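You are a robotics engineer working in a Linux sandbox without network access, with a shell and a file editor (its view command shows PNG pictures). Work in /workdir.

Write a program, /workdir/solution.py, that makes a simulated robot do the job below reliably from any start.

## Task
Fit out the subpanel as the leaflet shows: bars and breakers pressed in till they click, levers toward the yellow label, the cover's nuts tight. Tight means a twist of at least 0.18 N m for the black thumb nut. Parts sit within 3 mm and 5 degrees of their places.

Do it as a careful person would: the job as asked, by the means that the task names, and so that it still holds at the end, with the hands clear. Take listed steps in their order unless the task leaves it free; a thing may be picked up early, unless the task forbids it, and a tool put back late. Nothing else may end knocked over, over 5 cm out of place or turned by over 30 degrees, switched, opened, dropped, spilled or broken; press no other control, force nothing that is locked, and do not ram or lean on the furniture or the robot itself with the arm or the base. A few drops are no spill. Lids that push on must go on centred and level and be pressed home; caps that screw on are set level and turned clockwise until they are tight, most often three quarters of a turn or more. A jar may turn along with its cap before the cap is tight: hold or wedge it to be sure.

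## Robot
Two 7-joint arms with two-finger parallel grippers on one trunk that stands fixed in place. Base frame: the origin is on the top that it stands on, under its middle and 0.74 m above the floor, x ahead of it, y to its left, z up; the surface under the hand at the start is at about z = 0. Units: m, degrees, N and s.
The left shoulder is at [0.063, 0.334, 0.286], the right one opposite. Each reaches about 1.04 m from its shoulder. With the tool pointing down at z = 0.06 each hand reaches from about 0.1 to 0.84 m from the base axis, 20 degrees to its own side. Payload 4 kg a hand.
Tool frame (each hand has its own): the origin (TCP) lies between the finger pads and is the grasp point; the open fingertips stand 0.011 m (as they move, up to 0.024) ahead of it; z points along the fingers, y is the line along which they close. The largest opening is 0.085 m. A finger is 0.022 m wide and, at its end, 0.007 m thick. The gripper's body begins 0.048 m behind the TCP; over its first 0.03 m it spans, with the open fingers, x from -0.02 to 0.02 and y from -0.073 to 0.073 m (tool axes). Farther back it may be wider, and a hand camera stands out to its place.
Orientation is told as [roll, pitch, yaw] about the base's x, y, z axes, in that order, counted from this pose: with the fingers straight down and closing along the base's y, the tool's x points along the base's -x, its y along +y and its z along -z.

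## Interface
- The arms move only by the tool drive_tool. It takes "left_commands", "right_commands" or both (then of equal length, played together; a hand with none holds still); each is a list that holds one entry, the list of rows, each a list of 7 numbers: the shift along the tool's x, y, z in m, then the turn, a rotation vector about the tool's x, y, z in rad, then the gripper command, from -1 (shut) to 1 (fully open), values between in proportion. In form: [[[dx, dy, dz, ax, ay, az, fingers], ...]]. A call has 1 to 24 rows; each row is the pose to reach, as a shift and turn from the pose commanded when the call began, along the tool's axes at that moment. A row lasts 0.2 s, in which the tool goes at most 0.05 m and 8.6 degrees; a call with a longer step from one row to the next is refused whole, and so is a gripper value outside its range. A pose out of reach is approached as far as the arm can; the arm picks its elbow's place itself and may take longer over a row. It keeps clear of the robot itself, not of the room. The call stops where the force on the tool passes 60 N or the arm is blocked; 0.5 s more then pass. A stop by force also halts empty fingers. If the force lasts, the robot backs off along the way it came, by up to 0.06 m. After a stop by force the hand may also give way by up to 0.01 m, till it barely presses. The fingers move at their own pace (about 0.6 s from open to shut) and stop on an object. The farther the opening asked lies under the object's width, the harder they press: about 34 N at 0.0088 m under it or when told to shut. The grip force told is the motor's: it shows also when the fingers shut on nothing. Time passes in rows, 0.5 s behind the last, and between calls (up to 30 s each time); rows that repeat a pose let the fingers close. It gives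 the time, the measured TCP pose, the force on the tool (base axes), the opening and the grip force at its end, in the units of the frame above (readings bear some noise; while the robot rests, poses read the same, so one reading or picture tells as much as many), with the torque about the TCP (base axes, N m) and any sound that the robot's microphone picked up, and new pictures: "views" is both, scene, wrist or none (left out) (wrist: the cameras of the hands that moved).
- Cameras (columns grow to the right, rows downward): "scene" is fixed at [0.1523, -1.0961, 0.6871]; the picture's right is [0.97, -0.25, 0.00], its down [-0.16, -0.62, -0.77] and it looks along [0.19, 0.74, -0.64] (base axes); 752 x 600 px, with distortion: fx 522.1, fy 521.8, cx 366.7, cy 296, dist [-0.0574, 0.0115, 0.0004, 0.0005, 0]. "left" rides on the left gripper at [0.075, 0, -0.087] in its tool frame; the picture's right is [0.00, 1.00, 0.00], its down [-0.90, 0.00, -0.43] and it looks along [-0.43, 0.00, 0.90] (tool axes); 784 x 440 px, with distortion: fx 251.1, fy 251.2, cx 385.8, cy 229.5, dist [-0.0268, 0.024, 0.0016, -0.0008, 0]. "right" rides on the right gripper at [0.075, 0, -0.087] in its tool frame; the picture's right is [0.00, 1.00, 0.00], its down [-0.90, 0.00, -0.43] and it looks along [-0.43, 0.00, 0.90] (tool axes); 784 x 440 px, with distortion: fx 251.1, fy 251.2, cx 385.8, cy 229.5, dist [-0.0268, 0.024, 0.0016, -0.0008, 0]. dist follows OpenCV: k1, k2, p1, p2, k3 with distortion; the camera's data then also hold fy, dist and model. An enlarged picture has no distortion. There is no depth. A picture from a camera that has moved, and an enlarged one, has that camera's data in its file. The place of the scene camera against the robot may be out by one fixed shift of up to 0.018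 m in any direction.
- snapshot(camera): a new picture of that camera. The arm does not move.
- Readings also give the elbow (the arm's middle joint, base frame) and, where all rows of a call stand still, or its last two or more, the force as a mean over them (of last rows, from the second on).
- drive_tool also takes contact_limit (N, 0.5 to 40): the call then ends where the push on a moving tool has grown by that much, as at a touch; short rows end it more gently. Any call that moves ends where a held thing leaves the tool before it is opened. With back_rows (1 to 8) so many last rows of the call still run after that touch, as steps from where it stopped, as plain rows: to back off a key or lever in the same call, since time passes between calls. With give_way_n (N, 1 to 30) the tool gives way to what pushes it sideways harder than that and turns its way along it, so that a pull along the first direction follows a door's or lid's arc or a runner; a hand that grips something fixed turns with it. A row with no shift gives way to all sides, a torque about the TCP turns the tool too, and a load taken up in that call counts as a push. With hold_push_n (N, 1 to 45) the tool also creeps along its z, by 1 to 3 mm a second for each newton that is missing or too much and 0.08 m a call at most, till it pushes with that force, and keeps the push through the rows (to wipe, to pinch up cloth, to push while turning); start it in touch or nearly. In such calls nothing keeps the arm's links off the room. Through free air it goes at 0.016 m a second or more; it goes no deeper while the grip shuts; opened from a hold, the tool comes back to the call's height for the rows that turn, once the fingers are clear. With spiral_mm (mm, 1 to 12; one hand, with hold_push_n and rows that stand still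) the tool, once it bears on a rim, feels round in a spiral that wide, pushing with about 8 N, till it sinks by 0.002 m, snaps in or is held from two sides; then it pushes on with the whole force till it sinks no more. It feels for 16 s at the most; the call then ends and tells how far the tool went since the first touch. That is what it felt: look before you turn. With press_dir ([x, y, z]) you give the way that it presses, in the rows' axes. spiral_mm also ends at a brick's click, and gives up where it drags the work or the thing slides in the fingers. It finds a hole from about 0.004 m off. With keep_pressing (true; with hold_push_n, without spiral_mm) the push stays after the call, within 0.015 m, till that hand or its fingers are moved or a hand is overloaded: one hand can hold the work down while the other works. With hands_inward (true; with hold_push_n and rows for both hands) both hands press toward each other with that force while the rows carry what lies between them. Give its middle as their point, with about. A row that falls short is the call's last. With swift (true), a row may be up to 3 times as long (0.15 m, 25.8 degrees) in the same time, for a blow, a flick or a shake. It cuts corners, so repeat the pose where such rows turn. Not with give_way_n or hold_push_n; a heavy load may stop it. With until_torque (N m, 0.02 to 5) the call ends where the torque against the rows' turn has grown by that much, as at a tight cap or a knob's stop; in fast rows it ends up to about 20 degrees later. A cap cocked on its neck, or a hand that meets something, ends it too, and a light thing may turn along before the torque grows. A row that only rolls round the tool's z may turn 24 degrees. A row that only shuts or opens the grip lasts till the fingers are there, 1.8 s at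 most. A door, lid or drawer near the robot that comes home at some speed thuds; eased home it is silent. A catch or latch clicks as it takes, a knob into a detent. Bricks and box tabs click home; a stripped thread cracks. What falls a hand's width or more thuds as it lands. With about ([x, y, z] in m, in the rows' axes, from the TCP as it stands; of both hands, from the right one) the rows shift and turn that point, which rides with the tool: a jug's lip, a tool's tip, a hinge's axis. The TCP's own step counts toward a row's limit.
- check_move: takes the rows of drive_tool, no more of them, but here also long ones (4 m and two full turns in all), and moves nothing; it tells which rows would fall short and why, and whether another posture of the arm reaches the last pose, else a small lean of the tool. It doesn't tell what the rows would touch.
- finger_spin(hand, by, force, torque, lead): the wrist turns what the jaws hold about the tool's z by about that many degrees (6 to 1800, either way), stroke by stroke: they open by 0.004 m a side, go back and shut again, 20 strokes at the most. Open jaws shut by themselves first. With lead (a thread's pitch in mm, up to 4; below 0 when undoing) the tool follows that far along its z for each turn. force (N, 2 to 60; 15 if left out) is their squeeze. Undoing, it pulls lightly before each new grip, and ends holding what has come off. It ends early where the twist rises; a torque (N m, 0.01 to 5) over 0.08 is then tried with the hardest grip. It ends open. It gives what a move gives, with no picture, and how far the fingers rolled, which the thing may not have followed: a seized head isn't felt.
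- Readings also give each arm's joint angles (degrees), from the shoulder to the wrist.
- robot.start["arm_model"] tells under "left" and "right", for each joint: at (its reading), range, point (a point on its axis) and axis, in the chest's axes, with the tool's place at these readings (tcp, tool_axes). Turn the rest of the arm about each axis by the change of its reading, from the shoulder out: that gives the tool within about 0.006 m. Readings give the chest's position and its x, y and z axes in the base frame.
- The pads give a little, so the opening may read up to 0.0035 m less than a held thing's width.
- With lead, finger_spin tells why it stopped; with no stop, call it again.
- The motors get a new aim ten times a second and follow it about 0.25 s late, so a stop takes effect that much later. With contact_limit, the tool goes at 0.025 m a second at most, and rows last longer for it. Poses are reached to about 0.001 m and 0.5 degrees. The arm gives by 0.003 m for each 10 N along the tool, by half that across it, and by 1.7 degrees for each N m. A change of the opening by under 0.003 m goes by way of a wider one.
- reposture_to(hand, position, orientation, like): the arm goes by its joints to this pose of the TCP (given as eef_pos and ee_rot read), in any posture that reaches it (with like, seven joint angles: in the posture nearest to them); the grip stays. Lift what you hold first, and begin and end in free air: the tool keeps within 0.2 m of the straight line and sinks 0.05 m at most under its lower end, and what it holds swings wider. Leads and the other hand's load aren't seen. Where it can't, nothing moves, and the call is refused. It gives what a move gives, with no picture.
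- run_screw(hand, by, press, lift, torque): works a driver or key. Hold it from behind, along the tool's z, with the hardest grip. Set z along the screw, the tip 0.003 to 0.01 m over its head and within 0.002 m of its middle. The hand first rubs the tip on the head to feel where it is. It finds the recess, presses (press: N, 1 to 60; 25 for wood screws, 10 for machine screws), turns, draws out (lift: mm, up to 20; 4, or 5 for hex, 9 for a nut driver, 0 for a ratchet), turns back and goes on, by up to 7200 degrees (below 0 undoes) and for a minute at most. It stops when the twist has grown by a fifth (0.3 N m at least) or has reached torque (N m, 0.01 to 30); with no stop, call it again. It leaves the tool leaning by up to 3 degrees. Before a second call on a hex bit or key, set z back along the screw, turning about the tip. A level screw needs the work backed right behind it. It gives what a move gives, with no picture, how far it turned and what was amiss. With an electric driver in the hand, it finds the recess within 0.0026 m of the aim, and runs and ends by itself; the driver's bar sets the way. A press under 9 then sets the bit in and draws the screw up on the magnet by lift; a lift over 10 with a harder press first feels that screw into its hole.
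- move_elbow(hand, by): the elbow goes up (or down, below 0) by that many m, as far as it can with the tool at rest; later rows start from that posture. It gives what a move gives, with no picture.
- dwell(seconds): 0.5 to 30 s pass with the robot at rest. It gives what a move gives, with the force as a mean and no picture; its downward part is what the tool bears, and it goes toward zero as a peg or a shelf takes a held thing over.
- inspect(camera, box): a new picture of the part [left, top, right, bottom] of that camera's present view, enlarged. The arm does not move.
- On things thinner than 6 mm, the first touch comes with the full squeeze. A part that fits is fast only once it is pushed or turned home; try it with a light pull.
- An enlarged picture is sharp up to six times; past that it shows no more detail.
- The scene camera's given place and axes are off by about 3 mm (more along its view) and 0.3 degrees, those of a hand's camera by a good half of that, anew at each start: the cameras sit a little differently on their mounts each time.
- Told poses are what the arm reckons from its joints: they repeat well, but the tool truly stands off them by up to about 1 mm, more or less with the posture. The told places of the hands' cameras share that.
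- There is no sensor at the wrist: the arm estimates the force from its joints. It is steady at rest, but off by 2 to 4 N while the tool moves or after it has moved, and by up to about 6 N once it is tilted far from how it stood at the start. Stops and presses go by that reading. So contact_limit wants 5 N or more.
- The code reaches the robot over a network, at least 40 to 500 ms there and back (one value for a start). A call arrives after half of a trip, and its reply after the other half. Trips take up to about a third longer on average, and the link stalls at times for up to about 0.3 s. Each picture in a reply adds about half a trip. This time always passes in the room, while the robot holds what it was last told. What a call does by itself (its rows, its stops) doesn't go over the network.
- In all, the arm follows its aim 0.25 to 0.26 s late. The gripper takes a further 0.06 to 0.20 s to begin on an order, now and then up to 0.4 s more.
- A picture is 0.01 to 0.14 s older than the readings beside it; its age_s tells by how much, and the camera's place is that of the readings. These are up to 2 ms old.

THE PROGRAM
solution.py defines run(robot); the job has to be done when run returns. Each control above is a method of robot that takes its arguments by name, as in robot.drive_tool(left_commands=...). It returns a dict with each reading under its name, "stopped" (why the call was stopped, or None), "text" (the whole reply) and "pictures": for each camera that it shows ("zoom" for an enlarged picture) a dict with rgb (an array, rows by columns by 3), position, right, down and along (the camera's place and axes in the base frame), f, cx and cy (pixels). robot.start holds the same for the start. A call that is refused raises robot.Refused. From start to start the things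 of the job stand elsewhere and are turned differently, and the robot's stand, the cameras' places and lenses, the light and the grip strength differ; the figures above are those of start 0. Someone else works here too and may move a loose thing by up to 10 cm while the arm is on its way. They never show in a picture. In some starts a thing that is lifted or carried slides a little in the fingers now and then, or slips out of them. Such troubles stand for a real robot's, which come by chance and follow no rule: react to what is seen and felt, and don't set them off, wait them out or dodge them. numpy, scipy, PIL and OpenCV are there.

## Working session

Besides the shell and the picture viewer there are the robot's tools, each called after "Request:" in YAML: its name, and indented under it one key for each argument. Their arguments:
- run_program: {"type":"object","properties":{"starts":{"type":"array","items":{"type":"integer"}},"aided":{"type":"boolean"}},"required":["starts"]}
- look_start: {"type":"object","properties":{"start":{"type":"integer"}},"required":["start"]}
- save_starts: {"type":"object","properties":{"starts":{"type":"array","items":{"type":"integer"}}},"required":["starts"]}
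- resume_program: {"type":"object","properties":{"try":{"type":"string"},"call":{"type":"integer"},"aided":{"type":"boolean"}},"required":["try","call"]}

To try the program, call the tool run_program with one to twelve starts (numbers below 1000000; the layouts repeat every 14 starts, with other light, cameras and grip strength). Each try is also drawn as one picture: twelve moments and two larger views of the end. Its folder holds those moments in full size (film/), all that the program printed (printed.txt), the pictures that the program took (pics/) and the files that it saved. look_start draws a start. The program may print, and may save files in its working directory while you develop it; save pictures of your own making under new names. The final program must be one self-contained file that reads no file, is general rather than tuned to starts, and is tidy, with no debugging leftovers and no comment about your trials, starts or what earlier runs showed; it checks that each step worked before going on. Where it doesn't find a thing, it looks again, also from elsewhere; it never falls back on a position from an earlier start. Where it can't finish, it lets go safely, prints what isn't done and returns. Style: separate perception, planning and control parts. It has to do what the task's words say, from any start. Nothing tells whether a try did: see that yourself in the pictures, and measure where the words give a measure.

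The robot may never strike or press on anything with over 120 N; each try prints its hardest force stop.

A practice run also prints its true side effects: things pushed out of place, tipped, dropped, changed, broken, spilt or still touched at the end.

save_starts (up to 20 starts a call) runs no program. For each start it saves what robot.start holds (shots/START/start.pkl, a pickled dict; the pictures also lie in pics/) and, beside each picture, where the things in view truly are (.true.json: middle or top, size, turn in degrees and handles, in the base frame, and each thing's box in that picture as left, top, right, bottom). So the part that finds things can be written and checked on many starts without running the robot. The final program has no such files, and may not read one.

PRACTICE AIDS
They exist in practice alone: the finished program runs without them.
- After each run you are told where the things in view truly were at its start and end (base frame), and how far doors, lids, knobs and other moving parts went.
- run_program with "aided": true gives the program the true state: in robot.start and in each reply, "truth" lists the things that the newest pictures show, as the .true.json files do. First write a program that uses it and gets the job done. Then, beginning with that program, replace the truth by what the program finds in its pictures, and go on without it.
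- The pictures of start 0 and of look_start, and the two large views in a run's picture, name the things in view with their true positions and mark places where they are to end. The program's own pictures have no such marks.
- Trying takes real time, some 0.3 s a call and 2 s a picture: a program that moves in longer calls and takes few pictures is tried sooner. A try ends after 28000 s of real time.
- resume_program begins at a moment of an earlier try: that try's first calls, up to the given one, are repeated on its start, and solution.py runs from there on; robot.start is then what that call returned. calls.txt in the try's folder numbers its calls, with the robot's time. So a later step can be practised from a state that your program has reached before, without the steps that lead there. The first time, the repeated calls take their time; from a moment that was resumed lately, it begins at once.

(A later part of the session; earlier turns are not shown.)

```bash
cd /workdir; cat src/60_arm.py src/70_job.py | head -c 29500
```

```text
# ======================================================================================================================
# Control: one arm
# ======================================================================================================================

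class Link:
    """The line to the robot. It keeps the last readings, and whether the last sound was that of a catch taking."""

    def __init__(self, robot):
        self.robot, self.readings, self.clicked = robot, dict(robot.start), False

    def call(self, control, **arguments):
        try:
            reply = getattr(self.robot, control)(**arguments)
        except self.robot.Refused as refusal:
            raise Trouble(f'{control} was refused: {refusal}') from None
        for sound in re.findall('snap|click|pop', str(reply.get('heard'))):
            self.clicked = sound != 'pop'
        self.readings.update(reply)
        return reply


class Arm:
    """Moves one hand by poses in the base frame and takes its camera's pictures."""

    def __init__(self, link, side):
        self.link, self.side, self.outward = link, side, 1 if side == 'left' else -1
        self.chain = Chain(link.readings, side)
        self.aim, self.opening, self.stopped = self.pose, FULL_OPENING, None
        self.camera_fix, self.calibrated = np.zeros(6), False
        lens = link.readings['pictures'][side]
        self.focal, self.centre = lens['f'], np.array([lens['cx'], lens['cy']])
        self.picture_size = np.array(lens['rgb'].shape[1::-1])

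    def reading(self, name):
        return np.array(self.link.readings[f'{self.side}_{name}'], float)

    @property
    def pose(self):
        return frame(self.reading('eef_pos'), Rotation.from_euler('xyz', self.reading('ee_rot'), degrees=True).as_matrix() @ TOOL_DOWN)

    @property
    def joints(self):
        return np.radians(self.reading('joint angles'))

    @property
    def width(self):
        return float(self.reading('gripper_width'))

    def command(self, control, goal, **arguments):
        """Make a call that should end at the goal. Returns whether it got there without a stop."""
        self.stopped = self.link.call(control, **arguments)['stopped']
        self.aim = self.pose if self.stopped or goal is None else goal
        return not self.stopped

    def rows(self, poses):
        fingers = float(np.clip(2 * self.opening / FULL_OPENING - 1, -1, 1))
        steps = [inverse(self.aim) @ pose for pose in poses]
        return {f'{self.side}_commands': [[[*s[:3, 3].tolist(), *rotation_vector(s[:3, :3]).tolist(), fingers] for s in steps]]}

    def follow(self, poses, **options):
        """Drive through the poses, one to a row. Returns whether the last one was commanded without a stop."""
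        parts = (poses[first:first + 24] for first in range(0, len(poses), 24))
        return all(self.command('drive_tool', part[-1], views='none', **self.rows(part), **options) for part in parts)

    def steps(self, waypoints, step, rest=0):
        """Rows along the waypoints, none longer than `step` or 7.5 degrees, easing in and out."""
        poses = [self.aim, *waypoints]
        lengths = [max(distance(a, b) / step, angle_between(a, b) / 7.5, 1e-6) for a, b in itertools.pairwise(poses)]
        marks = np.r_[0, np.cumsum(lengths)]
        sizes = np.ones(math.ceil(marks[-1] - 1e-3) or 1)
        if len(sizes) > 2:
            sizes = np.r_[0.35, 0.7, sizes[2:], 0.65, 0.3]
        rows = []
        for mark in np.cumsum(sizes) / sizes.sum() * marks[-1]:
            i = min(np.searchsorted(marks, mark, 'right') - 1, len(lengths) - 1)
            rows.append(blend(poses[i], poses[i + 1], min(1.0, (mark - marks[i]) / lengths[i])))
        return rows + rows[-1:] * rest

    def move(self, *waypoints, step=0.044, rest=0, **options):
        return self.follow(self.steps(waypoints, step, rest), **options)

    def settle(self, target):
        """Go to a pose nearby in free air and take out what error remains."""
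        self.move(target, step=0.02, rest=1)
        for _ in range(2):
            if distance(self.pose, target) < 0.3 * MM and angle_between(self.pose, target) < 0.25:
                break
            self.aim = self.pose
            self.follow([target] * 2)

    def lower(self, depth, force):
        """Go straight down slowly until the push has grown by the force. Returns whether it did."""
        return not self.move(shift(z=-depth) @ self.aim, step=1.8 * MM, contact_limit=force)

    def reposture(self, joints):
        pose = self.chain.forward(joints)[0]
        angles = Rotation.from_matrix(pose[:3, :3] @ TOOL_DOWN).as_euler('xyz', degrees=True)
        return self.command('reposture_to', pose, hand=self.side, position=pose[:3, 3].tolist(), orientation=angles.tolist(),
                            like=np.degrees(joints).tolist())

    def set_fingers(self, opening):
        self.opening = min(opening, FULL_OPENING)
        self.follow([self.aim])

    def spin(self, degrees, torque):
        """Turn what is between the fingers down its thread. Returns whether the twist rose to the torque."""
        self.command('finger_spin', None, hand=self.side, by=degrees, force=25, torque=torque, lead=THREAD_PITCH / MM)
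        self.opening = self.width
        return 'torque' in str(self.stopped)

    def look(self, points, margin=0.0):
        """An enlarged picture that holds these points and a margin around them."""
        local = carry(inverse(self.pose @ CAMERA_ON_TOOL), np.atleast_2d(points))
        depth = np.maximum(local[:, 2:], 0.02)
        pixels, border = self.centre + self.focal * local[:, :2] / depth, self.focal * margin / depth + 4
        low, high = (np.clip(v, 0, self.picture_size) for v in ((pixels - border).min(0), (pixels + border).max(0)))
        size = self.picture_size * max(((high - low) / self.picture_size).max(), 1 / 6)
        corner = np.clip((low + high - size) / 2, 0, self.picture_size - size)
        return self.picture(corner, size)

    def look_around(self, share):
        """A picture of a share of the camera's view, on the side away from the fingers."""
        return self.picture(np.array([self.picture_size[0] * (1 - share) / 2, 0]), self.picture_size * share)

    def picture(self, corner, size):
        reply = self.link.call('inspect', camera=self.side, box=[int(round(v)) for v in (*corner, *(corner + size))])
        return Picture(reply['pictures']['zoom'], self.camera_fix, self.pose, self.width)


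# ======================================================================================================================
# Control: the job
# ======================================================================================================================

class Fitter:
    """Works through the leaflet's steps with one arm at a time, while the other waits out of the way."""

    ATTEMPTS = 10
    HOVER = 4 * MM
    FEELERS = [standing(x * MM, y * MM, 0, 0) for x, y in
               ((0, 0), (0, 0), (0.9, 0), (-0.9, 0), (0, 0.9), (0, -0.9), (1.8, 0), (-1.8, 0), (0, 1.8), (0, -1.8))]

    def __init__(self, robot):
        self.link, self.table = Link(robot), Table()
        self.arms = [Arm(self.link, 'left'), Arm(self.link, 'right')]
        self.planner = Planner(self.table, self.arms)
        self.steps = list(STEPS)
        self.arm, self.held, self.hold = self.arms[0], None, None
        self.last_seen, self.label_known = [], False

    # Moving about

    @property
    def load(self):
        return self.held and (self.held.shape, self.hold.pose)

    def go(self, arm, joints):
        for posture in self.planner.route(arm, joints, self.load):
            arrived = arm.reposture(posture)
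            self.check_grip()
            if not arrived:
                raise Trouble(f'the {arm.side} arm was stopped: {arm.stopped}')

    def take_over(self, arm):
        """Clear the other arm away, so that this one can work."""
        other = self.planner.other(arm)
        if not self.planner.is_parked(other):
            self.go(other, self.planner.parking[other])
        self.arm = arm

    def rise(self):
        top = raised(self.arm.aim, self.arm.width, self.load)
        if distance(top, self.arm.aim) > 3 * MM:
            self.arm.move(top, step=0.02, rest=1)
        self.check_grip()

    def go_and_open(self, arm, joints):
        self.go(arm, joints)
        arm.set_fingers(FULL_OPENING)

    # Finding the things

    def missing(self):
        needed = collections.Counter(kind for kind, _ in self.steps)
        return list((needed - collections.Counter(part.kind for part in self.table.parts)).elements())

    def survey(self):
        """Look over the whole table with both hands, until the housing is found."""
        outer_first = sorted(self.arms, key=lambda arm: -abs(arm.pose[1, 3]))
        for x, aside in ((0.33, 0.0), (0.3, -0.08), (0.36, 0.06)):
            def station(arm, y):
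                return arm.chain.solve(pointing_down(x, arm.outward * (y + aside), 0.34, -90 * arm.outward))

            for arm in outer_first[::-1]:
                self.go(arm, station(arm, 0.6))
            pictures = []
            for self.arm in outer_first:
                for y in (0.6, 0.35, 0.09):
                    self.go_and_open(self.arm, station(self.arm, y))
                    pictures.append(self.arm.look_around(0.65))
                if self.arm is outer_first[0]:
                    self.go(self.arm, self.planner.parking[self.arm])
            housing = find_housing(pictures)
            if housing.score > 0.45:
                self.table.housing, self.table.span = Thing(HOUSING, housing.pose), find_span(pictures)
                leaflet = find_leaflet(pictures, [(HOUSING, housing.pose)])
                if leaflet.score > 0.3:
                    self.table.leaflet = Thing(LEAFLET, leaflet.pose)
                self.take_stock(pictures)
                self.table.room = find_room(pictures, self.table)
                return
        raise Trouble('the housing was not found')

    def forget(self, part):
        self.last_seen.insert(0, part.middle)
        self.table.parts.remove(part)

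    def take_stock(self, pictures):
        """Drop the parts that are no longer where they were, and find those that are missing."""
        for part in list(self.table.parts):
            others = self.table.bodies([part])
            views = [p for p in pictures if in_plain_view(p, part.middle, others) and unit(p.eye - part.middle)[2] > 0.8]
            if views and part.kind is not COVER and max(seen_again(p, part, others).score for p in views) < 0.35:
                self.forget(part)
        self.table.parts += find_parts(pictures, self.missing(), self.table)

    def search(self, kind):
        """Look for a missing part where something was last seen, from several sides, and then all over the table."""
        start = self.last_seen[0] if self.last_seen else self.arm.pose[:3, 3]
        grid = [np.array([x, y, 0]) for x in (0.2, 0.42) for y in np.linspace(self.table.span[0] + 0.13, self.table.span[1] - 0.13, 6)]
        places = [*(self.last_seen[:2] * 3), *sorted(grid, key=lambda place: np.linalg.norm(place - start))]
        views = []
        for place in places:
            if kind not in self.missing():
                break
            if view := self.planner.search_view(place, views[-2:]):
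                views.append(view)
                self.take_over(view.arm)
                self.go_and_open(view.arm, view.joints)
                self.take_stock([view.arm.look_around(0.7)])
        if not self.missing():
            self.last_seen.clear()

    def study_housing(self):
        """From three sides: find the camera's true place on the working hand, and the wall that bears the label."""
        arm, housing = self.arm, self.table.housing
        pictures = []
        for view in self.planner.housing_views(arm):
            self.go_and_open(arm, view.joints)
            pictures.append(arm.look(housing.corners))
        fit = calibrate(pictures, housing, self.table.bodies([housing]))
        if fit.score < 0.6:
            arm.camera_fix[:] = 0
            self.find_housing_again(pictures)
            raise Trouble('the housing is not where it was')
        housing.pose = fit.pose
        if not self.label_known:
            evidence = label_evidence(pictures, housing.pose)
            if abs(evidence) < 0.2:
                raise Trouble('the yellow label was not seen')
            housing.pose, self.label_known = housing.pose @ turn('z', 0 if evidence > 0 else 180), True
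        arm.calibrated = True

    def find_housing_again(self, pictures):
        housing = self.table.housing
        fit = find_housing(pictures, housing.shape)
        if fit.score > 0.5:
            housing.pose = fit.pose @ turn('z', 0 if yaw_gap(yaw_of(fit.pose), yaw_of(housing.pose)) < 90 else 180)

    # Taking a part

    def check_grip(self):
        if self.held and self.arm.width < self.hold.width - 5 * MM:
            self.last_seen.insert(0, (self.arm.pose @ self.hold.pose)[:3, 3])
            self.held = None
            raise Trouble('it slipped out of the fingers')

    def watch(self, part, pictures):
        """Take one more picture of a loose part and bring its pose up to date."""
        pictures.append(self.arm.look(part.corners, 0.012))
        found = refit_resting(pictures, part, self.table.bodies([part]))
        if found.score < LEAST_SCORE:
            self.forget(part)
            self.rise()
            self.arm.set_fingers(FULL_OPENING)
            self.take_stock([self.arm.look_around(0.85)])
            raise Trouble('it is not where it was')
        part.pose = found.pose

    def pick(self, part, hold):
        arm, opening, pictures = self.arm, hold.width + SLACK, []

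        def access():
            if found := self.planner.access(arm, part.pose, hold, part, opening, LEEWAY):
                return found
            raise Trouble('it lies otherwise than it seemed')

        self.go_and_open(arm, access().joints)
        self.watch(part, pictures)
        access()
        grasp, arm.opening = part.pose @ inverse(hold.pose), min(opening, FULL_OPENING)
        self.planner.failed_grasps.append(grasp)
        arm.move(raised(grasp, opening, (part.shape, hold.pose)), step=0.02, rest=1)
        if not arm.move(shift(z=0.03) @ grasp, step=5 * MM, rest=1, contact_limit=8):
            raise Trouble('the hand met something on its way down')
        self.watch(part, pictures)
        grasp = part.pose @ inverse(hold.pose)
        arm.settle(shift(z=0.03) @ grasp)
        if not arm.move(grasp, step=3 * MM, rest=1, contact_limit=7) and arm.pose[2, 3] > grasp[2, 3] + 2.5 * MM:
            raise Trouble('the fingers met something')
        taken = inverse(arm.pose) @ part.pose
        arm.set_fingers(0)
        if abs(arm.width - hold.width) > 3.5 * MM:
            arm.set_fingers(opening)
            self.rise()
            self.forget(part)
            raise Trouble('the fingers did not close on it as they should')
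        self.planner.failed_grasps.pop()
        self.table.parts.remove(part)
        self.held, self.hold = part, hold._replace(pose=frame((taken[0, 3], hold.pose[1, 3], taken[2, 3]), hold.pose[:3, :3]))
        self.rise()

    # Putting it down

    def tool_for(self, pose):
        return pose @ inverse(self.hold.pose)

    def carry_over(self, pose):
        access = self.planner.access(self.arm, pose, self.hold, self.held, self.hold.width + RELEASE, LEEWAY)
        if not access:
            raise Trouble('the hand cannot get down with it there')
        self.go(self.arm, access.joints)
        self.arm.follow([self.arm.aim])

    def let_go(self):
        part, part.pose = self.held, self.arm.pose @ self.hold.pose
        self.held = None
        self.arm.set_fingers(self.hold.width + RELEASE)
        return part

    def set_down(self, place):
        self.carry_over(place)
        held = self.arm.pose @ self.hold.pose
        picture = self.arm.look(carry(held, self.held.shape.corners), 0.015)
        fit = refit_held(picture, self.held.shape, self.hold.pose, self.table.bodies())
        if fit.score > 0.45 and self.planner.access(self.arm, place, self.hold._replace(pose=fit.pose), self.held, self.hold.width):
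            self.hold = self.hold._replace(pose=fit.pose)
        self.arm.move(raised(self.tool_for(place), self.hold.width, self.load), step=0.02)
        if self.arm.move(shift(z=0.008) @ self.tool_for(place), step=5 * MM, contact_limit=7):
            self.arm.lower(0.016, 6)
        self.check_grip()
        part = self.let_go()
        part.pose = place
        self.table.parts.append(part)
        self.rise()

    def sight(self, seat):
        """See in one picture how the part sits in the fingers and where the housing stands."""
        housing, part = self.table.housing, self.held
        self.check_grip()
        point = carry(housing.pose, seat[:3, 3])
        around = point + 0.06 * np.array([(1, 0, 0), (-1, 0, 0), (0, 1, 0), (0, -1, 0)])
        picture = self.arm.look([*carry(self.arm.pose @ self.hold.pose, part.shape.corners), *around], 0.004)
        held = refit_held(picture, part.shape, self.hold.pose, self.table.bodies())
        if held.score < 0.4:
            raise Trouble('it does not sit in the fingers as it should')
        self.hold = self.hold._replace(pose=held.pose)
        fit = refit_housing(picture, housing, [*self.table.bodies([housing]), (part.shape, picture.tool @ held.pose)], point)
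        if fit.score < 0.45:
            self.arm.calibrated = False
            raise Trouble('the housing is not where it was')
        housing.pose = fit.pose

    def press(self, seat):
        """Push the part down into its seat. Returns whether it is home."""
        kind = self.held.kind
        self.link.clicked = False
        for force in (8, 16, 24):
            def height():
                return (inverse(self.table.housing.pose @ seat) @ self.arm.pose @ self.hold.pose)[2, 3] - kind.thread

            self.arm.lower(max(height(), 0) + 0.004 + force * 0.4 * MM, force)
            self.check_grip()
            if self.link.clicked if kind.clicks else height() < 3.5 * MM and force > 8:
                return True
            if height() > 3.5 * MM and force > 8:
                break
        return False

    def install(self, seat):
        arm, housing, kind = self.arm, self.table.housing, self.held.kind

        def over_seat(offset):
            return self.tool_for(housing.pose @ shift(z=kind.lead_in + self.HOVER) @ offset)

        self.carry_over(housing.pose @ seat)
        self.sight(seat)
        if not self.planner.access(arm, housing.pose @ seat, self.hold, self.held, self.hold.width + RELEASE, LEEWAY):
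            raise Trouble('it has slid too far in the fingers')
        beside = over_seat(shift(x=kind.aside) @ seat)
        arm.settle(raised(beside, self.hold.width, self.load))
        arm.move(beside, step=5 * MM, rest=1, contact_limit=8)
        for number, feeler in enumerate(self.FEELERS):
            if number < 2:
                self.sight(seat)
            arm.settle(over_seat(seat @ feeler))
            if self.press(seat):
                self.let_go()
                return
            arm.move(over_seat(seat @ feeler), step=0.01, rest=1)
        raise Trouble('it does not go into its seat')

    def seen_in_seat(self, kind, seat):
        """From above, with the hand clear: the pose of a fitted part in its seat's frame, or None if it is not there."""
        housing = self.table.housing
        self.rise()
        corners = carry(housing.pose @ seat, kind.shape.corners)
        picture = self.arm.look(corners, 0.03)
        others = self.table.bodies([housing])
        fit = refit_housing(picture, housing, [*others, (kind.shape, housing.pose @ seat)], corners.mean(0))
        pose = (fit.pose if fit.score > 0.45 else housing.pose) @ seat
        if kind.thread:
            guess = vote([picture], kind.shape, pose, twists(z=(14, 1)), self.table.bodies())
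            fit = refine([picture], kind.shape, guess.pose, spreads(0.05, 0.05, 3, 0.1, 0.1, 0.1), self.table.bodies())
        else:
            fit = refine([picture], kind.shape, pose, spreads(1, 1, 1, 1, 1, 1), self.table.bodies())
        return inverse(pose) @ fit.pose if fit.score > 0.3 else None

    def tighten(self, seat):
        """Run down the nut that has been set on its stud, until the twist shows that it is tight."""
        arm, housing = self.arm, self.table.housing
        grip = NUT.grips[0]
        over_nut, height = grip.centre[2] - grip.bite + fingertip(grip.width), NUT.thread
        for degrees, torque in ((1800, 0.3), (720, 0.3), (720, 0.3), (360, 0.24), (720, 0.24)):
            arm.set_fingers(grip.width + SLACK)
            yaw = yaw_of(arm.pose @ frame(axes=TOOL_DOWN))
            arm.settle(pointing_down(*carry(housing.pose @ seat, (0, 0, height + over_nut)), yaw))
            tight = arm.spin(degrees, torque)
            height = max(0.0, height - abs(self.link.readings.get('fingers rolled', 0)) / 360 * THREAD_PITCH)
            if tight:
                seen = self.seen_in_seat(NUT, seat)
                if seen is None:
                    break
                height = max(0.0, seen[2, 3])
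                if height < 2 * MM:
                    return
        raise Trouble('it does not tighten on its stud')

    # The steps

    def regain_order(self, seat):
        """After a setback: get the hand up, and lay down what it holds."""
        self.check_grip()
        self.rise()
        if self.held:
            place = self.planner.laying_aside(self.arm, self.held, self.hold, seat)
            self.set_down(self.held.pose if place is None else place)

    def advance(self, kind, seat):
        """Bring a part one trip nearer to its seat. Returns whether it is fitted now."""
        self.regain_order(seat)
        if kind in self.missing():
            self.search(kind)
        transfer = self.planner.transfer(kind, seat)
        if not transfer:
            for part in [part for part in self.table.parts if part.kind is kind]:
                self.forget(part)
            raise Trouble('none is in sight and within reach')
        self.take_over(transfer.arm)
        if not self.arm.calibrated and transfer.seat is not None:
            self.study_housing()
            return False
        self.pick(transfer.part, transfer.hold)
        if transfer.seat is None:
            self.set_down(transfer.place)
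            return False
        self.install(transfer.seat)
        self.last_seen.insert(0, carry(self.table.housing.pose, seat[:3, 3]))
        if kind.thread:
            self.tighten(transfer.seat)
        else:
            seen = self.seen_in_seat(kind, transfer.seat)
            if seen is None or (not self.link.clicked if kind.clicks else np.linalg.norm(seen[:3, 3]) > 3 * MM):
                raise Trouble('it has not stayed in its seat')
        self.last_seen.pop(0)
        return True

    def do_step(self):
        kind, offset = self.steps[0][0], np.array(self.steps[0][1]) * MM
        self.planner.failed_grasps.clear()
        for _ in range(self.ATTEMPTS):
            try:
                if self.advance(kind, frame(offset)):
                    self.table.housing.shape = self.table.housing.shape.joined(kind.shape, offset)
                    self.steps.pop(0)
                    return
            except Trouble as trouble:
                print(f'{kind.name}: {trouble}')
        raise Trouble(f'the {kind.name} could not be fitted')

    def withdraw(self):
        """Lay down whatever is held, and take both hands clear."""
        try:
            self.regain_order(np.eye(4))
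        except Trouble:
            if self.held:
                self.arm.lower(TRAVEL_HEIGHT + 0.05, 6)
                self.let_go()
                self.rise()
        with contextlib.suppress(Trouble):
            self.take_over(self.planner.other(self.arm))


def run(robot):
    fitter = Fitter(robot)
    try:
        fitter.survey()
        while fitter.steps:
            fitter.do_step()
        print('The subpanel is fitted out.')
    except Trouble as trouble:
        print(f'Stopped, as {trouble}. Not done: {", ".join(kind.name for kind, _ in fitter.steps)}.')
    fitter.withdraw()
```

```bash
cd /workdir; cat src/20_fit.py src/35_track.py
```

```text
# ======================================================================================================================
# Perception: pictures, and models fitted to their edges
# ======================================================================================================================

class Picture:
    """One picture from a hand's camera. `fix` corrects the told camera pose; the gripper hides a part of the view."""

    def __init__(self, data, fix, tool, opening):
        self.rgb = np.asarray(data['rgb'])
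        self.smooth = cv2.GaussianBlur(self.rgb, (0, 0), 0.7)
        axes = np.array([data['right'], data['down'], data['along']], float).T
        self.told = frame(data['position'], Rotation.from_matrix(axes).as_matrix())
        self.focal = np.array([data['f'], data.get('fy', data['f'])], float)
        self.centre = np.array([data['cx'], data['cy']], float)
        self.size = np.array(self.rgb.shape[1::-1])
        self.fix, self.tool = fix, tool
        self.hand = [(gripper_shape(round(opening / MM), camera=False, pad=1.5), tool)]

    @property
    def pose(self):
        return nudged(self.told, self.fix, self.told)

    @property
    def eye(self):
        return self.pose[:3, 3]

    def project(self, points, pose=None):
        local = carry(inverse(self.pose if pose is None else pose), points)
        return self.centre + self.focal * local[..., :2] / np.maximum(local[..., 2:], 1e-3)

    def rays(self, pixels):
        flat = (np.asarray(pixels, float).reshape(-1, 2) - self.centre) / self.focal
        return unit(np.c_[flat, np.ones(len(flat))]) @ self.pose[:3, :3].T

    def on_level(self, pixels, z):
        """Where the pixels' rays meet the level z."""
        rays = self.rays(pixels)
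        return self.eye + rays * ((z - self.eye[2]) / np.minimum(rays[:, 2], -1e-3))[:, None]

    def holds(self, pixels, border=2):
        return ((pixels > border) & (pixels < self.size - 1 - border)).all(-1)

    def shown(self, bodies):
        """A mask of the pixels in which any of these bodies, or the hand, should show."""
        pixels = np.stack(np.meshgrid(*(np.arange(1.5, n, 4) for n in self.size)), -1)
        depth = cast([*bodies, *self.hand], self.eye, self.rays(pixels))[0].reshape(pixels.shape[:2])
        mask = cv2.dilate(np.isfinite(depth).astype(np.uint8), np.ones((3, 3), np.uint8))
        return cv2.resize(mask, tuple(self.size.tolist()), interpolation=cv2.INTER_NEAREST) > 0

    def logs(self):
        return np.ascontiguousarray(np.log(self.smooth + np.float32(8)).transpose(2, 0, 1))

    def coolness(self):
        """About zero on wood, higher on white, grey and black, lower in the shadows on wood."""
        cool = self.logs[2] - self.logs[0]
        return cool - np.percentile(cool, 25)

    def colours(self):
        """Masks of the colours that tell the parts apart."""
        red, green, blue = self.logs
        bright = self.smooth.max(2) / np.percentile(self.smooth.max(2), 80)
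        masks = {'red': (red - green > 0.8) & (green - blue < 0.5), 'green': (green - red > 0.05) & (2 * green - red - blue > 0.35) & (green > blue),
                 'blue': (blue - green > 0.15) & (blue - red > 0.4),
                 'yellow': (green - blue > 0.65) & (red - green < 0.42 * (green - blue)) & (bright > 0.4)}
        dark = (bright < 0.15) | ((bright < 0.4) & (self.coolness > 0))
        return {**masks, 'black': dark & ~np.any(list(masks.values()), 0), 'pale': (self.coolness > 0.25) & (bright > 0.4)}


def sample(image, pixels):
    pixels = pixels.astype(np.float32)
    return cv2.remap(image, pixels[..., 0], pixels[..., 1], cv2.INTER_LINEAR, borderMode=cv2.BORDER_REPLICATE).astype(np.float32)


def cast(bodies, eye, rays):
    """The depth and material that each ray meets first among (shape, pose) pairs."""
    depth, material = np.full(len(rays), np.inf), np.full(len(rays), TABLE)
    for shape, pose in bodies:
        found, kind = shape.cast(carry(inverse(pose), eye), rays @ pose[:3, :3])
        material, depth = np.where(found < depth, kind, material), np.minimum(found, depth)
    return depth, material


class Outline:
    """The edge points of a posed shape that a picture should show, each with the change of colour across it."""

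    LEAST_CONTRAST = 45

    def __init__(self, picture, shape, pose, others=()):
        self.picture, eye = picture, picture.eye
        local, tangents = shape.edges(carry(inverse(pose), eye))
        index = np.flatnonzero(picture.holds(picture.project(carry(pose, local)), 3))
        points = carry(pose, local[index])
        reach = np.linalg.norm(points - eye, axis=1)
        rays = unit(points - eye)
        bodies = [(shape, pose), *others, *picture.hand]
        seen = cast(bodies, eye, rays)[0] > reach - 0.4 * MM
        across = np.cross(rays, tangents[index] @ pose[:3, :3].T)
        seen &= np.linalg.norm(across, axis=1) > 0.25
        index, points, reach, rays, across = index[seen], points[seen], reach[seen], rays[seen], unit(across[seen])
        steps = np.array([-2.2, -0.3, 0.3, 2.2])[:, None, None] / picture.focal[0]
        sides = cast(bodies, eye, unit(rays + steps * across).reshape(-1, 3))[1].reshape(4, -1)
        change = PALETTE[sides[2]] - PALETTE[sides[1]]
        keep = (sides[0] == sides[1]) & (sides[2] == sides[3]) & (sides != HAND).all(0)
        keep &= np.linalg.norm(change, axis=1) > self.LEAST_CONTRAST
        self.index, self.sides, self.change = index[keep], sides[1:3, keep], unit(change[keep])
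        self.local, points = local[self.index], points[keep]
        self.pixels = picture.project(points)
        self.along = unit(picture.project(points + 1e-4 * tangents[self.index] @ pose[:3, :3].T) - self.pixels)
        aside = (picture.project(points + 1e-4 * across[keep]) - self.pixels) / 1e-4
        normal = self.along[:, ::-1] * (1, -1)
        self.normal = normal * np.sign((normal * aside).sum(1))[:, None]
        self.scale = float(np.median(np.abs((normal * aside).sum(1)))) if len(points) else 1.0

    def __len__(self):
        return len(self.local)

    def profiles(self, reach):
        """How steeply the colour changes in the expected way, at offsets (pixels) across each edge point."""
        step = max(0.5, reach / 30)
        offsets = np.arange(-math.ceil(reach / step) - 2, math.ceil(reach / step) + 3) * step
        line = self.pixels[:, None] + offsets[:, None] * self.normal[:, None]
        colour = sum(sample(self.picture.smooth, line + k * self.along[:, None]) for k in (-1.5, 0, 1.5)) / 3
        level = (colour * self.change[:, None]).sum(2)
        span = 2 if step < 0.8 else 1
        slope = level[:, 2 + span:level.shape[1] - 2 + span] - level[:, 2 - span:-2 - span]
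        return offsets[2:-2], slope

    def strength(self, slope):
        """Slopes as shares from 0 to 1, high only at the steepest place around."""
        around = cv2.dilate(slope.astype(np.float32), np.ones((1, 9), np.uint8))
        return np.clip(slope / np.maximum(around, 1e-3), 0, 1) ** 3 * np.clip((slope - 3) / 22, 0, 1)

    def match(self, reach):
        """The offset of the best edge within reach of each point, and a weight for it."""
        offsets, slope = self.profiles(reach)
        peaks = np.zeros_like(slope)
        peaks[:, 1:-1] = np.where((slope[:, 1:-1] >= slope[:, :-2]) & (slope[:, 1:-1] > slope[:, 2:]), slope[:, 1:-1], 0)
        best = np.clip((np.sqrt(np.maximum(peaks, 0)) * np.exp(-0.5 * (offsets / reach) ** 2)).argmax(1), 1, len(offsets) - 2)
        rows = np.arange(len(best))
        a, b, c = slope[rows, best - 1], slope[rows, best], slope[rows, best + 1]
        fine = np.clip((c - a) / np.maximum(2 * (2 * b - a - c), 1e-6), -0.5, 0.5)
        return offsets[best] + fine * (offsets[1] - offsets[0]), np.clip((peaks[rows, best] - 4) / 25, 0, 1)

    def offsets(self, pose, camera=None):
        """How far (pixels) the edge points move across their edges with another pose of the thing or the camera."""
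        return ((self.picture.project(carry(pose, self.local), camera) - self.pixels) * self.normal).sum(1)


# A pose, and the share of the edges expected there that were found.
Fit = collections.namedtuple('Fit', 'pose score')


def twists(**ranges):
    """A grid of twists; each of x, y, z (mm) and rx, ry, rz (degrees) is given as (reach, step)."""
    axes = []
    for name, size in zip(('x', 'y', 'z', 'rx', 'ry', 'rz'), spreads(1, 1, 1, 1, 1, 1)):
        reach, step = ranges.get(name, (0, 1))
        axes.append(np.arange(-int(reach / step), int(reach / step) + 1) * step * size)
    return np.stack(np.meshgrid(*axes), -1).reshape(-1, 6)


def spreads(x, y, z, rx, ry, rz):
    return np.r_[np.array([x, y, z]) * MM, np.radians([rx, ry, rz])]


def vote(pictures, shape, pose, grid, others=(), pivot=None):
    """The best of the poses that the grid's twists lead to, by the edges that each would explain."""
    pivot = frame(carry(pose, shape.middle)) if pivot is None else pivot
    total, count = np.zeros(len(grid)), 0
    for picture in pictures:
        outline = Outline(picture, shape, pose, others)
        if len(outline) < 5:
            continue
        slopes = np.stack([outline.offsets(nudged(pose, 1e-4 * e, pivot)) for e in np.eye(6)], 1) / 1e-4
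        thin = max(1, len(outline) // 300)
        moved = slopes[::thin] @ grid.T
        offsets, slope = outline.profiles(min(np.abs(moved).max() + 2, 150))
        step = offsets[1] - offsets[0]
        blur = max(2, round(1.2 * MM * outline.scale / step))
        strength = cv2.dilate(outline.strength(slope)[::thin], np.ones((1, blur | 1), np.uint8))
        strength = cv2.GaussianBlur(strength, (0, 0), sigmaX=0.5 * blur + 0.3, sigmaY=0.01)
        cells = np.clip(np.round((moved - offsets[0]) / step), 0, len(offsets) - 1).astype(np.int32)
        total += np.take_along_axis(strength, cells, 1).sum(0) * thin
        count += len(outline)
    return Fit(nudged(pose, grid[total.argmax()], pivot), total.max() / (count + 10)) if count else Fit(pose, 0.0)


def refine(pictures, shape, pose, spread, others=(), pivot=None, reaches=(2.5, 1.5, 0.8, 0.6), camera_spread=None):
    """Draw the pose onto the pictures' edges, sought within each of `reaches` (mm) in turn.

    `spread` tells how far the pose may stray. With `camera_spread`, the correction that the pictures share is fitted too.
    """
    pivot = frame(carry(pose, shape.middle)) if pivot is None else pivot
    state, score = np.zeros(6), 0.0
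    if camera_spread is not None:
        state, spread = np.r_[state, pictures[0].fix], np.r_[spread, camera_spread]
    for reach in reaches:
        outlines = [o for o in (Outline(p, shape, nudged(pose, state[:6], pivot), others) for p in pictures) if len(o) >= 5]
        if not outlines:
            return Fit(pose, 0.0)

        def moved(s):
            cameras = [nudged(o.picture.told, s[6:], o.picture.told) if len(s) > 6 else None for o in outlines]
            return np.concatenate([o.offsets(nudged(pose, s[:6], pivot), c) for o, c in zip(outlines, cameras)])

        slopes = np.stack([moved(state + 1e-5 * e) for e in np.eye(len(state))], 1) / 1e-5
        reach_px = [max(2.0, reach * MM * o.scale) for o in outlines]
        found, weight = (np.concatenate(v) for v in zip(*[o.match(r) for o, r in zip(outlines, reach_px)]))
        width = np.concatenate([np.full(len(o), r) for o, r in zip(outlines, reach_px)])
        noise = np.concatenate([np.full(len(o), 1.0 + 0.3 * MM * o.scale) for o in outlines])
        change = np.zeros(len(state))
        for narrow in (1.0, 0.6, 0.4, 0.4):
            w = weight / (1 + ((found - slopes @ change) / (narrow * width)) ** 2) ** 2 / noise ** 2
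            normal = slopes.T @ (w[:, None] * slopes) + np.diag(spread ** -2.0)
            change = np.linalg.solve(normal, slopes.T @ (w * found) - state / spread ** 2)
        state = state + change
        if camera_spread is not None:
            pictures[0].fix[:] = state[6:]
        hit = np.abs(found - slopes @ change) < noise
        score = float((np.minimum(1.5 * weight, 1) * hit).sum() / (len(hit) + 5))
    return Fit(nudged(pose, state[:6], pivot), score)


# ======================================================================================================================
# Perception: following things closely
# ======================================================================================================================

def calibrate(pictures, housing, others):
    """Fit the housing and the camera's place on its hand together, from pictures taken with the hand turned about."""
    guess = vote(pictures[:1], housing.shape, housing.pose, twists(x=(8, 1), y=(8, 1), rz=(2, 0.5)), others)
    return refine(pictures, housing.shape, guess.pose, spreads(5, 5, 0.01, 0.01, 0.01, 3), others,
                  reaches=(4, 3, 2, 1, 0.7, 0.6), camera_spread=spreads(2, 2, 3, 0.3, 0.3, 0.3))


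def refit_housing(picture, housing, others, point):
    """The housing as it stands now, most exact at the given point."""
    def from_guess(pose):
        return refine([picture], housing.shape, pose, spreads(2, 2, 0.7, 0.1, 0.1, 0.7), others, frame(point))

    fit = from_guess(housing.pose)
    if fit.score < 0.7:
        wide = from_guess(vote([picture], housing.shape, housing.pose, twists(x=(12, 1.5), y=(12, 1.5), rz=(4, 0.5)), others).pose)
        fit = wide if wide.score > fit.score + 0.05 else fit
    return fit


def refit_resting(pictures, part, others):
    """A loose part from close by. Where it is not clear how it lies, the other ways are tried too."""
    kind, picture = part.kind, pictures[-1]
    found = seen_again(picture, part, others)
    if len(pictures) == 1 and kind is not COVER and (found.score < 0.6 or kind is NUT):
        pixel = picture.project(carry(found.pose, kind.patches.mean(0)))
        other = part_on_ray(picture, kind, pixel, kind.rests, others)
        found = other if other.score > found.score + 0.06 else found
    if len(pictures) > 1:
        found = judged(picture, kind, refine(pictures, kind.shape, found.pose, spreads(3, 3, 3, 0.1, 0.1, 3), others), others)
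    return found


def refit_held(picture, shape, hold, others):
    """A part's pose in the tool's frame. It can slide between the pads and turn about the line along which they close."""
    tool = picture.tool
    fit = refine([picture], shape, tool @ hold, spreads(0.7, 0.7, 0.4, 0.5, 0.8, 0.8), others, tool)
    grid = twists(x=(10, 1), z=(9, 1.5), ry=(15, 1.5))
    slid = refine([picture], shape, vote([picture], shape, tool @ hold, grid, others, tool).pose,
                  spreads(2, 0.7, 2, 0.5, 4, 1), others, tool)
    fit = slid if slid.score > fit.score + 0.07 else fit
    return Fit(inverse(tool) @ fit.pose, fit.score)
```

```bash
cd /workdir; cat src/30_find.py; cat dev/t_plan.py
```

```text
# ======================================================================================================================
# Perception: finding the things
# ======================================================================================================================

LEAST_SCORE = 0.42


class TopView:
    """The table from straight above, sharp at one level, pieced together from pictures."""

    CELL = 0.003

    def __init__(self, pictures, level, x=(-0.06, 0.72), y=(-0.9, 0.9)):
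        self.pictures = pictures
        self.points = np.stack(np.broadcast_arrays(np.arange(*x, self.CELL)[None], np.arange(*y, self.CELL)[:, None], level), -1)
        self.pixels = [p.project(self.points) for p in pictures]
        slant = np.stack([np.where(p.holds(pixels) & (sample(p.shown([]).astype(np.uint8), pixels) == 0),
                                   np.linalg.norm(self.points - p.eye, axis=2) / (p.eye[2] - level), np.inf)
                          for p, pixels in zip(pictures, self.pixels)])
        self.source, self.seen = slant.argmin(0), slant.min(0) < 2

    def of(self, feature):
        """The map of a feature, which is a function of a picture."""
        layers = np.stack([sample(feature(p), pixels) for p, pixels in zip(self.pictures, self.pixels)])
        return np.take_along_axis(layers, self.source[None], 0)[0]

    def slabs(self, feature, length, width, yaws=range(0, 180, 4), flanks=((0, 1), (0, -1), (1, 0), (-1, 0)), without=()):
        """Poses of the rectangles in which a feature stands most clearly higher than on their flanks."""
        seen = self.seen & (self.of(lambda p: p.shown(without).astype(np.uint8)) == 0)
        layers = np.dstack([self.of(feature) * seen, seen]).astype(np.float32)
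        side = int(math.hypot(*seen.shape))
        cells, rim = np.maximum(np.round((np.array([length, width]) - 0.004) / self.CELL), 1).astype(int), 4
        found = []
        for yaw in yaws:
            warp = cv2.getRotationMatrix2D((seen.shape[1] / 2, seen.shape[0] / 2), yaw, 1)
            warp[:, 2] += (side - np.array(seen.shape[::-1])) / 2
            turned = cv2.warpAffine(layers, warp, (side, side))

            def mean(size, least_seen):
                total = cv2.blur(turned, tuple(size.tolist()))
                return np.where(total[..., 1] > least_seen, total[..., 0] / np.maximum(total[..., 1], 0.01), np.nan)

            around = [mean(np.array([rim, cells[1]]), 0.2), mean(np.array([cells[0], rim]), 0.2)]
            inside, steps = mean(cells, 0.6), []
            for flank in flanks:
                offset = np.array(flank) * ((cells + rim) // 2 + 2)
                steps.append(inside - np.roll(around[abs(flank[1])], -offset[::-1], (0, 1)))
            steps = np.clip(np.nan_to_num(steps), -0.1, 0.8)
            score = cv2.blur((steps.min(0) + steps.mean(0)).astype(np.float32), (3, 3))
            for _ in range(3):
                _, best, _, peak = cv2.minMaxLoc(score)
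                cv2.circle(score, peak, 15, -1, -1)
                x, y = cv2.invertAffineTransform(warp) @ (*peak, 1) * self.CELL + self.points[0, 0, :2]
                found.append((best, standing(x, y, 0, yaw)))
        poses = []
        for _, pose in sorted(found, key=lambda f: -f[0]):
            if all(distance(pose, p) > 0.03 for p in poses):
                poses.append(pose)
        return poses[:4]


def paleness(picture):
    return np.clip(picture.coolness, 0, 0.5)


def darkness(picture):
    return -np.log(picture.smooth[..., 2] + np.float32(25))


def best_views(pictures, point, count):
    """The pictures that show the point from most nearly above."""
    showing = [p for p in pictures if p.holds(p.project(point), 12)]
    return sorted(showing, key=lambda p: np.linalg.norm((p.eye - point)[:2]))[:count]


def settle_on(pictures, shape, guesses, others=(), reach=10, turn_reach=6):
    """The best fit near any of the guesses for something that rests on the table or on a tray."""
    grid = twists(x=(reach, 2), y=(reach, 2), rz=(turn_reach, min(turn_reach, math.degrees(0.002 / shape.radius))))
    fits = sorted((vote(pictures, shape, guess, grid, others) for guess in guesses), key=lambda f: -f.score)
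    fits = [refine(pictures, shape, fit.pose, spreads(4, 4, 1.5, 0.1, 0.1, 6), others) for fit in fits[:2]]
    return max(fits, key=lambda f: f.score, default=Fit(np.eye(4), 0.0))


def find_large(pictures, shape, guesses):
    fits = [settle_on(best_views(pictures, guess[:3, 3], 2), shape, [guess], reach=16, turn_reach=4) for guess in guesses]
    return max(fits, key=lambda f: f.score)


def find_housing(pictures, shape=HOUSING):
    """By its grey box or its dark row of slots. Which way round it stands is left open."""
    guesses = TopView(pictures, 0.06).slabs(paleness, 0.31, 0.194) + TopView(pictures, 0.034).slabs(darkness, 0.2115, 0.086)
    if shape is not HOUSING:
        guesses += [guess @ turn('z', 180) for guess in guesses]
    return find_large(pictures, shape, guesses)


def label_evidence(pictures, pose):
    """Above zero where the yellow label is on the front wall of the housing so posed, below where it is on the back."""
    evidence = 0.0
    for side in (1, -1):
        points = carry(pose, np.array([(x, -97.3 * side, z) for x in range(-40, 41, 5) for z in range(38, 56, 3)]) * MM)
        shares = []
        for picture in pictures:
            pixels, facing = picture.project(points), -side * unit(picture.eye - points.mean(0)) @ pose[:3, 1]
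            if facing > 0.15 and picture.holds(pixels).all():
                column, row = np.round(pixels).astype(int).T
                if not picture.shown([])[row, column].any():
                    red, green, blue = picture.logs[:, row, column]
                    shares.append(np.mean((green - blue > 0.65) & (red - green < 0.6 * (green - blue))))
        evidence += side * (max(shares, default=0.3) - 0.3)
    return evidence


def find_leaflet(pictures, known):
    """By the pale strip along its lower edge."""
    view = TopView(pictures, 0.008, x=(0.42, 0.67), y=(-0.6, 0.6))
    strip = view.slabs(paleness, 0.42, 0.02, range(-114, -64, 2), ((0, -1),), known)[0]
    pose = leaflet_pose(*carry(strip, (0, -0.007, 0))[:2], yaw_of(strip))
    return Fit(pose, settle_on(pictures, LEAFLET, [pose], known, reach=14, turn_reach=3).score)


def colour_agreement(picture, kind, pose, others):
    """How well the black and the telling colour of a part, so posed, match those in the picture."""
    pixels_per_mm = picture.focal[0] * MM / np.linalg.norm(picture.eye - pose[:3, 3])
    corners, step = picture.project(carry(pose, kind.shape.corners)), max(1, round(1.2 * pixels_per_mm))
    low, high = (np.clip(v, 0, picture.size - 1).astype(int) for v in (corners.min(0) - 4 * step, corners.max(0) + 4 * step))
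    column, row = np.meshgrid(*(np.arange(a, b + 1, step) for a, b in zip(low, high)))
    rays = picture.rays(np.stack([column, row], -1))
    depth, material = (v.reshape(row.shape) for v in cast([(kind.shape, pose)], picture.eye, rays))
    other_depth = cast([*others, *picture.hand], picture.eye, rays)[0].reshape(row.shape)
    counted = np.isinf(other_depth) | (depth < other_depth)
    agreement = []
    for colour in {kind.mark, 'black'} & {MATERIALS[m] for m in kind.shape.material} & set(picture.colours):
        expected, found = (material == MATERIALS.index(colour)) & counted, picture.colours[colour][row, column] & counted
        possible = np.isfinite(depth) if colour == 'pale' else expected
        shares = [(a & (cv2.dilate(b.astype(np.uint8), None) > 0)).sum() / (a.sum() + 5) for a, b in ((expected, found), (found, possible))]
        agreement.append(np.prod(shares))
    return float(np.mean(agreement))


def judged(picture, kind, fit, others):
    return Thing(kind.shape, fit.pose, kind, fit.score ** 0.65 * colour_agreement(picture, kind, fit.pose, others) ** 0.35)


def in_plain_view(picture, point, others):
    clear = cast([*others, *picture.hand], picture.eye, unit(point - picture.eye)[None])[0][0] > np.linalg.norm(point - picture.eye)
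    return clear and picture.holds(picture.project(point), 25)


def seen_again(picture, part, others):
    """The part as another picture shows it near its place."""
    return judged(picture, part.kind, settle_on([picture], part.shape, [part.pose], others), others)


def part_on_ray(picture, kind, pixel, rests, others, level=0.002):
    """The best fit of a part that has a patch of its telling colour at this pixel."""
    found = []
    for rest in rests:
        span = 360 // len(kind.turns) if abs(rest[2, 2]) > 0.99 else 360
        guesses = []
        for patch, yaw in itertools.product(kind.patches, range(0, span, 20)):
            pose = standing(0, 0, level, yaw) @ rest
            centre = carry(pose, patch)
            guesses.append(shift(*(picture.on_level(pixel, centre[2])[0] - centre)) @ pose)
        fit = settle_on([picture], kind.shape, guesses, others, reach=min(12, kind.shape.radius / MM / 4), turn_reach=10)
        found.append(judged(picture, kind, fit, others))
    return max(found, key=lambda t: t.score)


def blobs(picture, colour, others):
    """The middles of the patches of a colour that have a part's size and that no known thing explains."""
    pixels_per_mm = picture.focal[0] * MM / (picture.eye[2] - 0.03)
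    mask = (picture.colours[colour] & ~picture.shown(others)).astype(np.uint8)
    size = cv2.getStructuringElement(cv2.MORPH_ELLIPSE, (round(6 * pixels_per_mm) | 1,) * 2)
    mask = cv2.morphologyEx(mask, cv2.MORPH_OPEN if colour == 'black' else cv2.MORPH_CLOSE, size)
    least, most = {'black': (200, 3000), 'green': (35, 6000)}.get(colour, (150, 6000))
    for contour in cv2.findContours(mask, cv2.RETR_EXTERNAL, cv2.CHAIN_APPROX_SIMPLE)[0]:
        moments = cv2.moments(cv2.convexHull(contour))
        if moments['m00'] > 0:
            pixel = np.array([moments['m10'], moments['m01']]) / moments['m00']
            spot = picture.on_level(pixel, 0.03)[0]
            area = moments['m00'] * (((spot - picture.eye) @ picture.pose[:3, 2]) / picture.focal[0] / MM) ** 2
            if least < area < most and picture.holds(pixel, 8):
                yield pixel


def find_parts(pictures, wanted, table):
    """The wanted parts (a list of kinds) that show in the pictures besides the things known."""
    found, known = [], table.bodies()

    def keep(candidates):
        for part in sorted(candidates, key=lambda t: -t.score):
            alone = all(t.shape.gap(carry(inverse(t.pose), [part.middle]))[0] > 0.008 for t in found)
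            if part.score > LEAST_SCORE and alone and sum(t.kind is part.kind for t in found) < wanted.count(part.kind):
                found.append(part)
                known.append((part.shape, part.pose))

    def explained(picture, pixel, candidates):
        bodies = [(t.shape, t.pose) for t in candidates if t.score > 0.8]
        return np.isfinite(cast(bodies, picture.eye, picture.rays(pixel))[0][0])

    if COVER in wanted:
        guesses = TopView(pictures, 0.007, y=table.span).slabs(darkness, 0.207, 0.052, without=known)
        fit = find_large(pictures, COVER.shape, [shift(z=0.003) @ guess for guess in guesses])
        keep([Thing(COVER.shape, fit.pose, COVER, fit.score)])
    for colour in ('green', 'blue', 'red', 'yellow', 'black', 'pale'):
        kinds = [kind for kind in dict.fromkeys(wanted) if kind.mark == colour]
        if not kinds:
            continue
        if colour == 'pale':
            hiding = [body for body in known if body[0] is not COVER.shape]
            slabs = TopView(pictures, 0.018, y=table.span).slabs(paleness, 0.106, 0.014, range(0, 180, 6), without=hiding)
            seeds = [(p, p.project(spot)) for spot in (s[:3, 3] + 0.018 * UP for s in slabs) for p in best_views(pictures, spot, 2)]
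        else:
            seeds = [(p, pixel) for p in pictures for pixel in blobs(p, colour, known) if table.holds(p.on_level(pixel, 0.03)[0])]
        candidates = []
        for picture, pixel in sorted(seeds, key=lambda seed: seed[0].rays(seed[1])[0, 2]):
            if not explained(picture, pixel, candidates):
                parts = [part_on_ray(picture, kind, pixel, kind.rests[:1], known) for kind in kinds]
                if 0.25 < max(t.score for t in parts) < 0.8:
                    tumbled = max((part_on_ray(picture, kind, pixel, kind.rests[1:], known) for kind in kinds), key=lambda t: t.score)
                    tumbled.score -= 0.08
                    parts.append(tumbled)
                candidates.append(max(parts, key=lambda t: t.score))
        keep(candidates)
    return found


def find_span(pictures):
    """Where the table ends to the right and to the left: there the rows of the top view turn dark."""
    view = TopView(pictures, 0.0, x=(0.12, 0.54))
    y, profile = view.points[:, 0, 1], np.percentile(view.of(lambda p: p.smooth[..., 1]), 88, axis=1)
    dark = (profile < 0.58 * np.median(profile[np.abs(y) < 0.25])) & (view.seen.mean(1) > 0.7)
    return y[dark & (y < -0.25)].max(initial=y[0]), y[dark & (y > 0.25)].min(initial=y[-1])


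def find_room(pictures, table):
    """Places on the bare wood, or under loose parts: x, y and how far the wood reaches around each."""
    view = TopView(pictures, 0.0, x=(0.05, 0.62), y=table.span)
    wood = cv2.medianBlur((np.abs(view.of(lambda p: p.coolness) - 0.03) < 0.26).astype(np.uint8), 9) > 0
    vacant = view.of(lambda p: p.shown([(t.shape, t.pose) for t in table.parts if t.kind is not COVER]).astype(np.uint8)) > 0
    room = cv2.distanceTransform(np.pad((wood | vacant) & view.seen, 1).astype(np.uint8), cv2.DIST_L2, 5)[1:-1, 1:-1]
    return np.dstack([view.points[..., :2], room * view.CELL])[::3, ::3].reshape(-1, 3)
from mock import *
def setup(i):
    m = Mock(i); f = Fitter(m); t = f.table
    t.housing, t.leaflet, t.parts, t.span = Thing(HOUSING, m.housing.pose), m.leaflet, list(m.parts), m.span
    fn = '/tmp/room%d.npy' % i
    try: t.room = np.load(fn)
    except Exception:
        t.room = find_room(survey_pics(i), t); np.save(fn, t.room)
    w = f.arms[int(m.housing.pose[1, 3] < -0.1)]; o = f.planner.other(w); w.calibrated = True
    m.q[o.side] = f.planner.parking[o]; m.tool[o.side] = o.chain.forward(m.q[o.side])[0]; f.link.readings.update(m.reply())
    return m, f
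if __name__ == '__main__':
    t0 = time.time(); print([len(holds_of(k)) for k in dict.fromkeys(k for k, _ in STEPS)], time.time() - t0)
    for i in map(int, sys.argv[1:]):
        m, f = setup(i); pl = f.planner; arms = ''
        for kind, off in STEPS:
            seat = frame(np.array(off) * MM)
            for k in range(4):
                t0 = time.time(); t = pl.transfer(kind, seat)
                part = t.part if t else [p for p in f.table.parts if p.kind is kind][0]
                arms += '-' if not t else t.arm.side[0] if t.place is not None else t.arm.side[0].upper()
                if t and t.place is None: break
                print(i, kind.name, fmt(part.pose), 'foot %.0f' % (np.linalg.norm(np.abs(part.pose[:2, 3]) - (0.063, 0.334)) / MM), t and (t.arm.side, 'lean %.0f' % (180 - tilt_of(part.pose @ inverse(t.hold.pose))), t.hold.cost, fmt(t.place), round(t.cost)), '%.1fs' % (time.time() - t0))
                if not t: break
                part.pose = t.place
            f.table.parts.remove(part); f.table.housing.shape = f.table.housing.shape.joined(kind.shape, seat[:3, 3])
        print('==', i, arms, flush=True)
```

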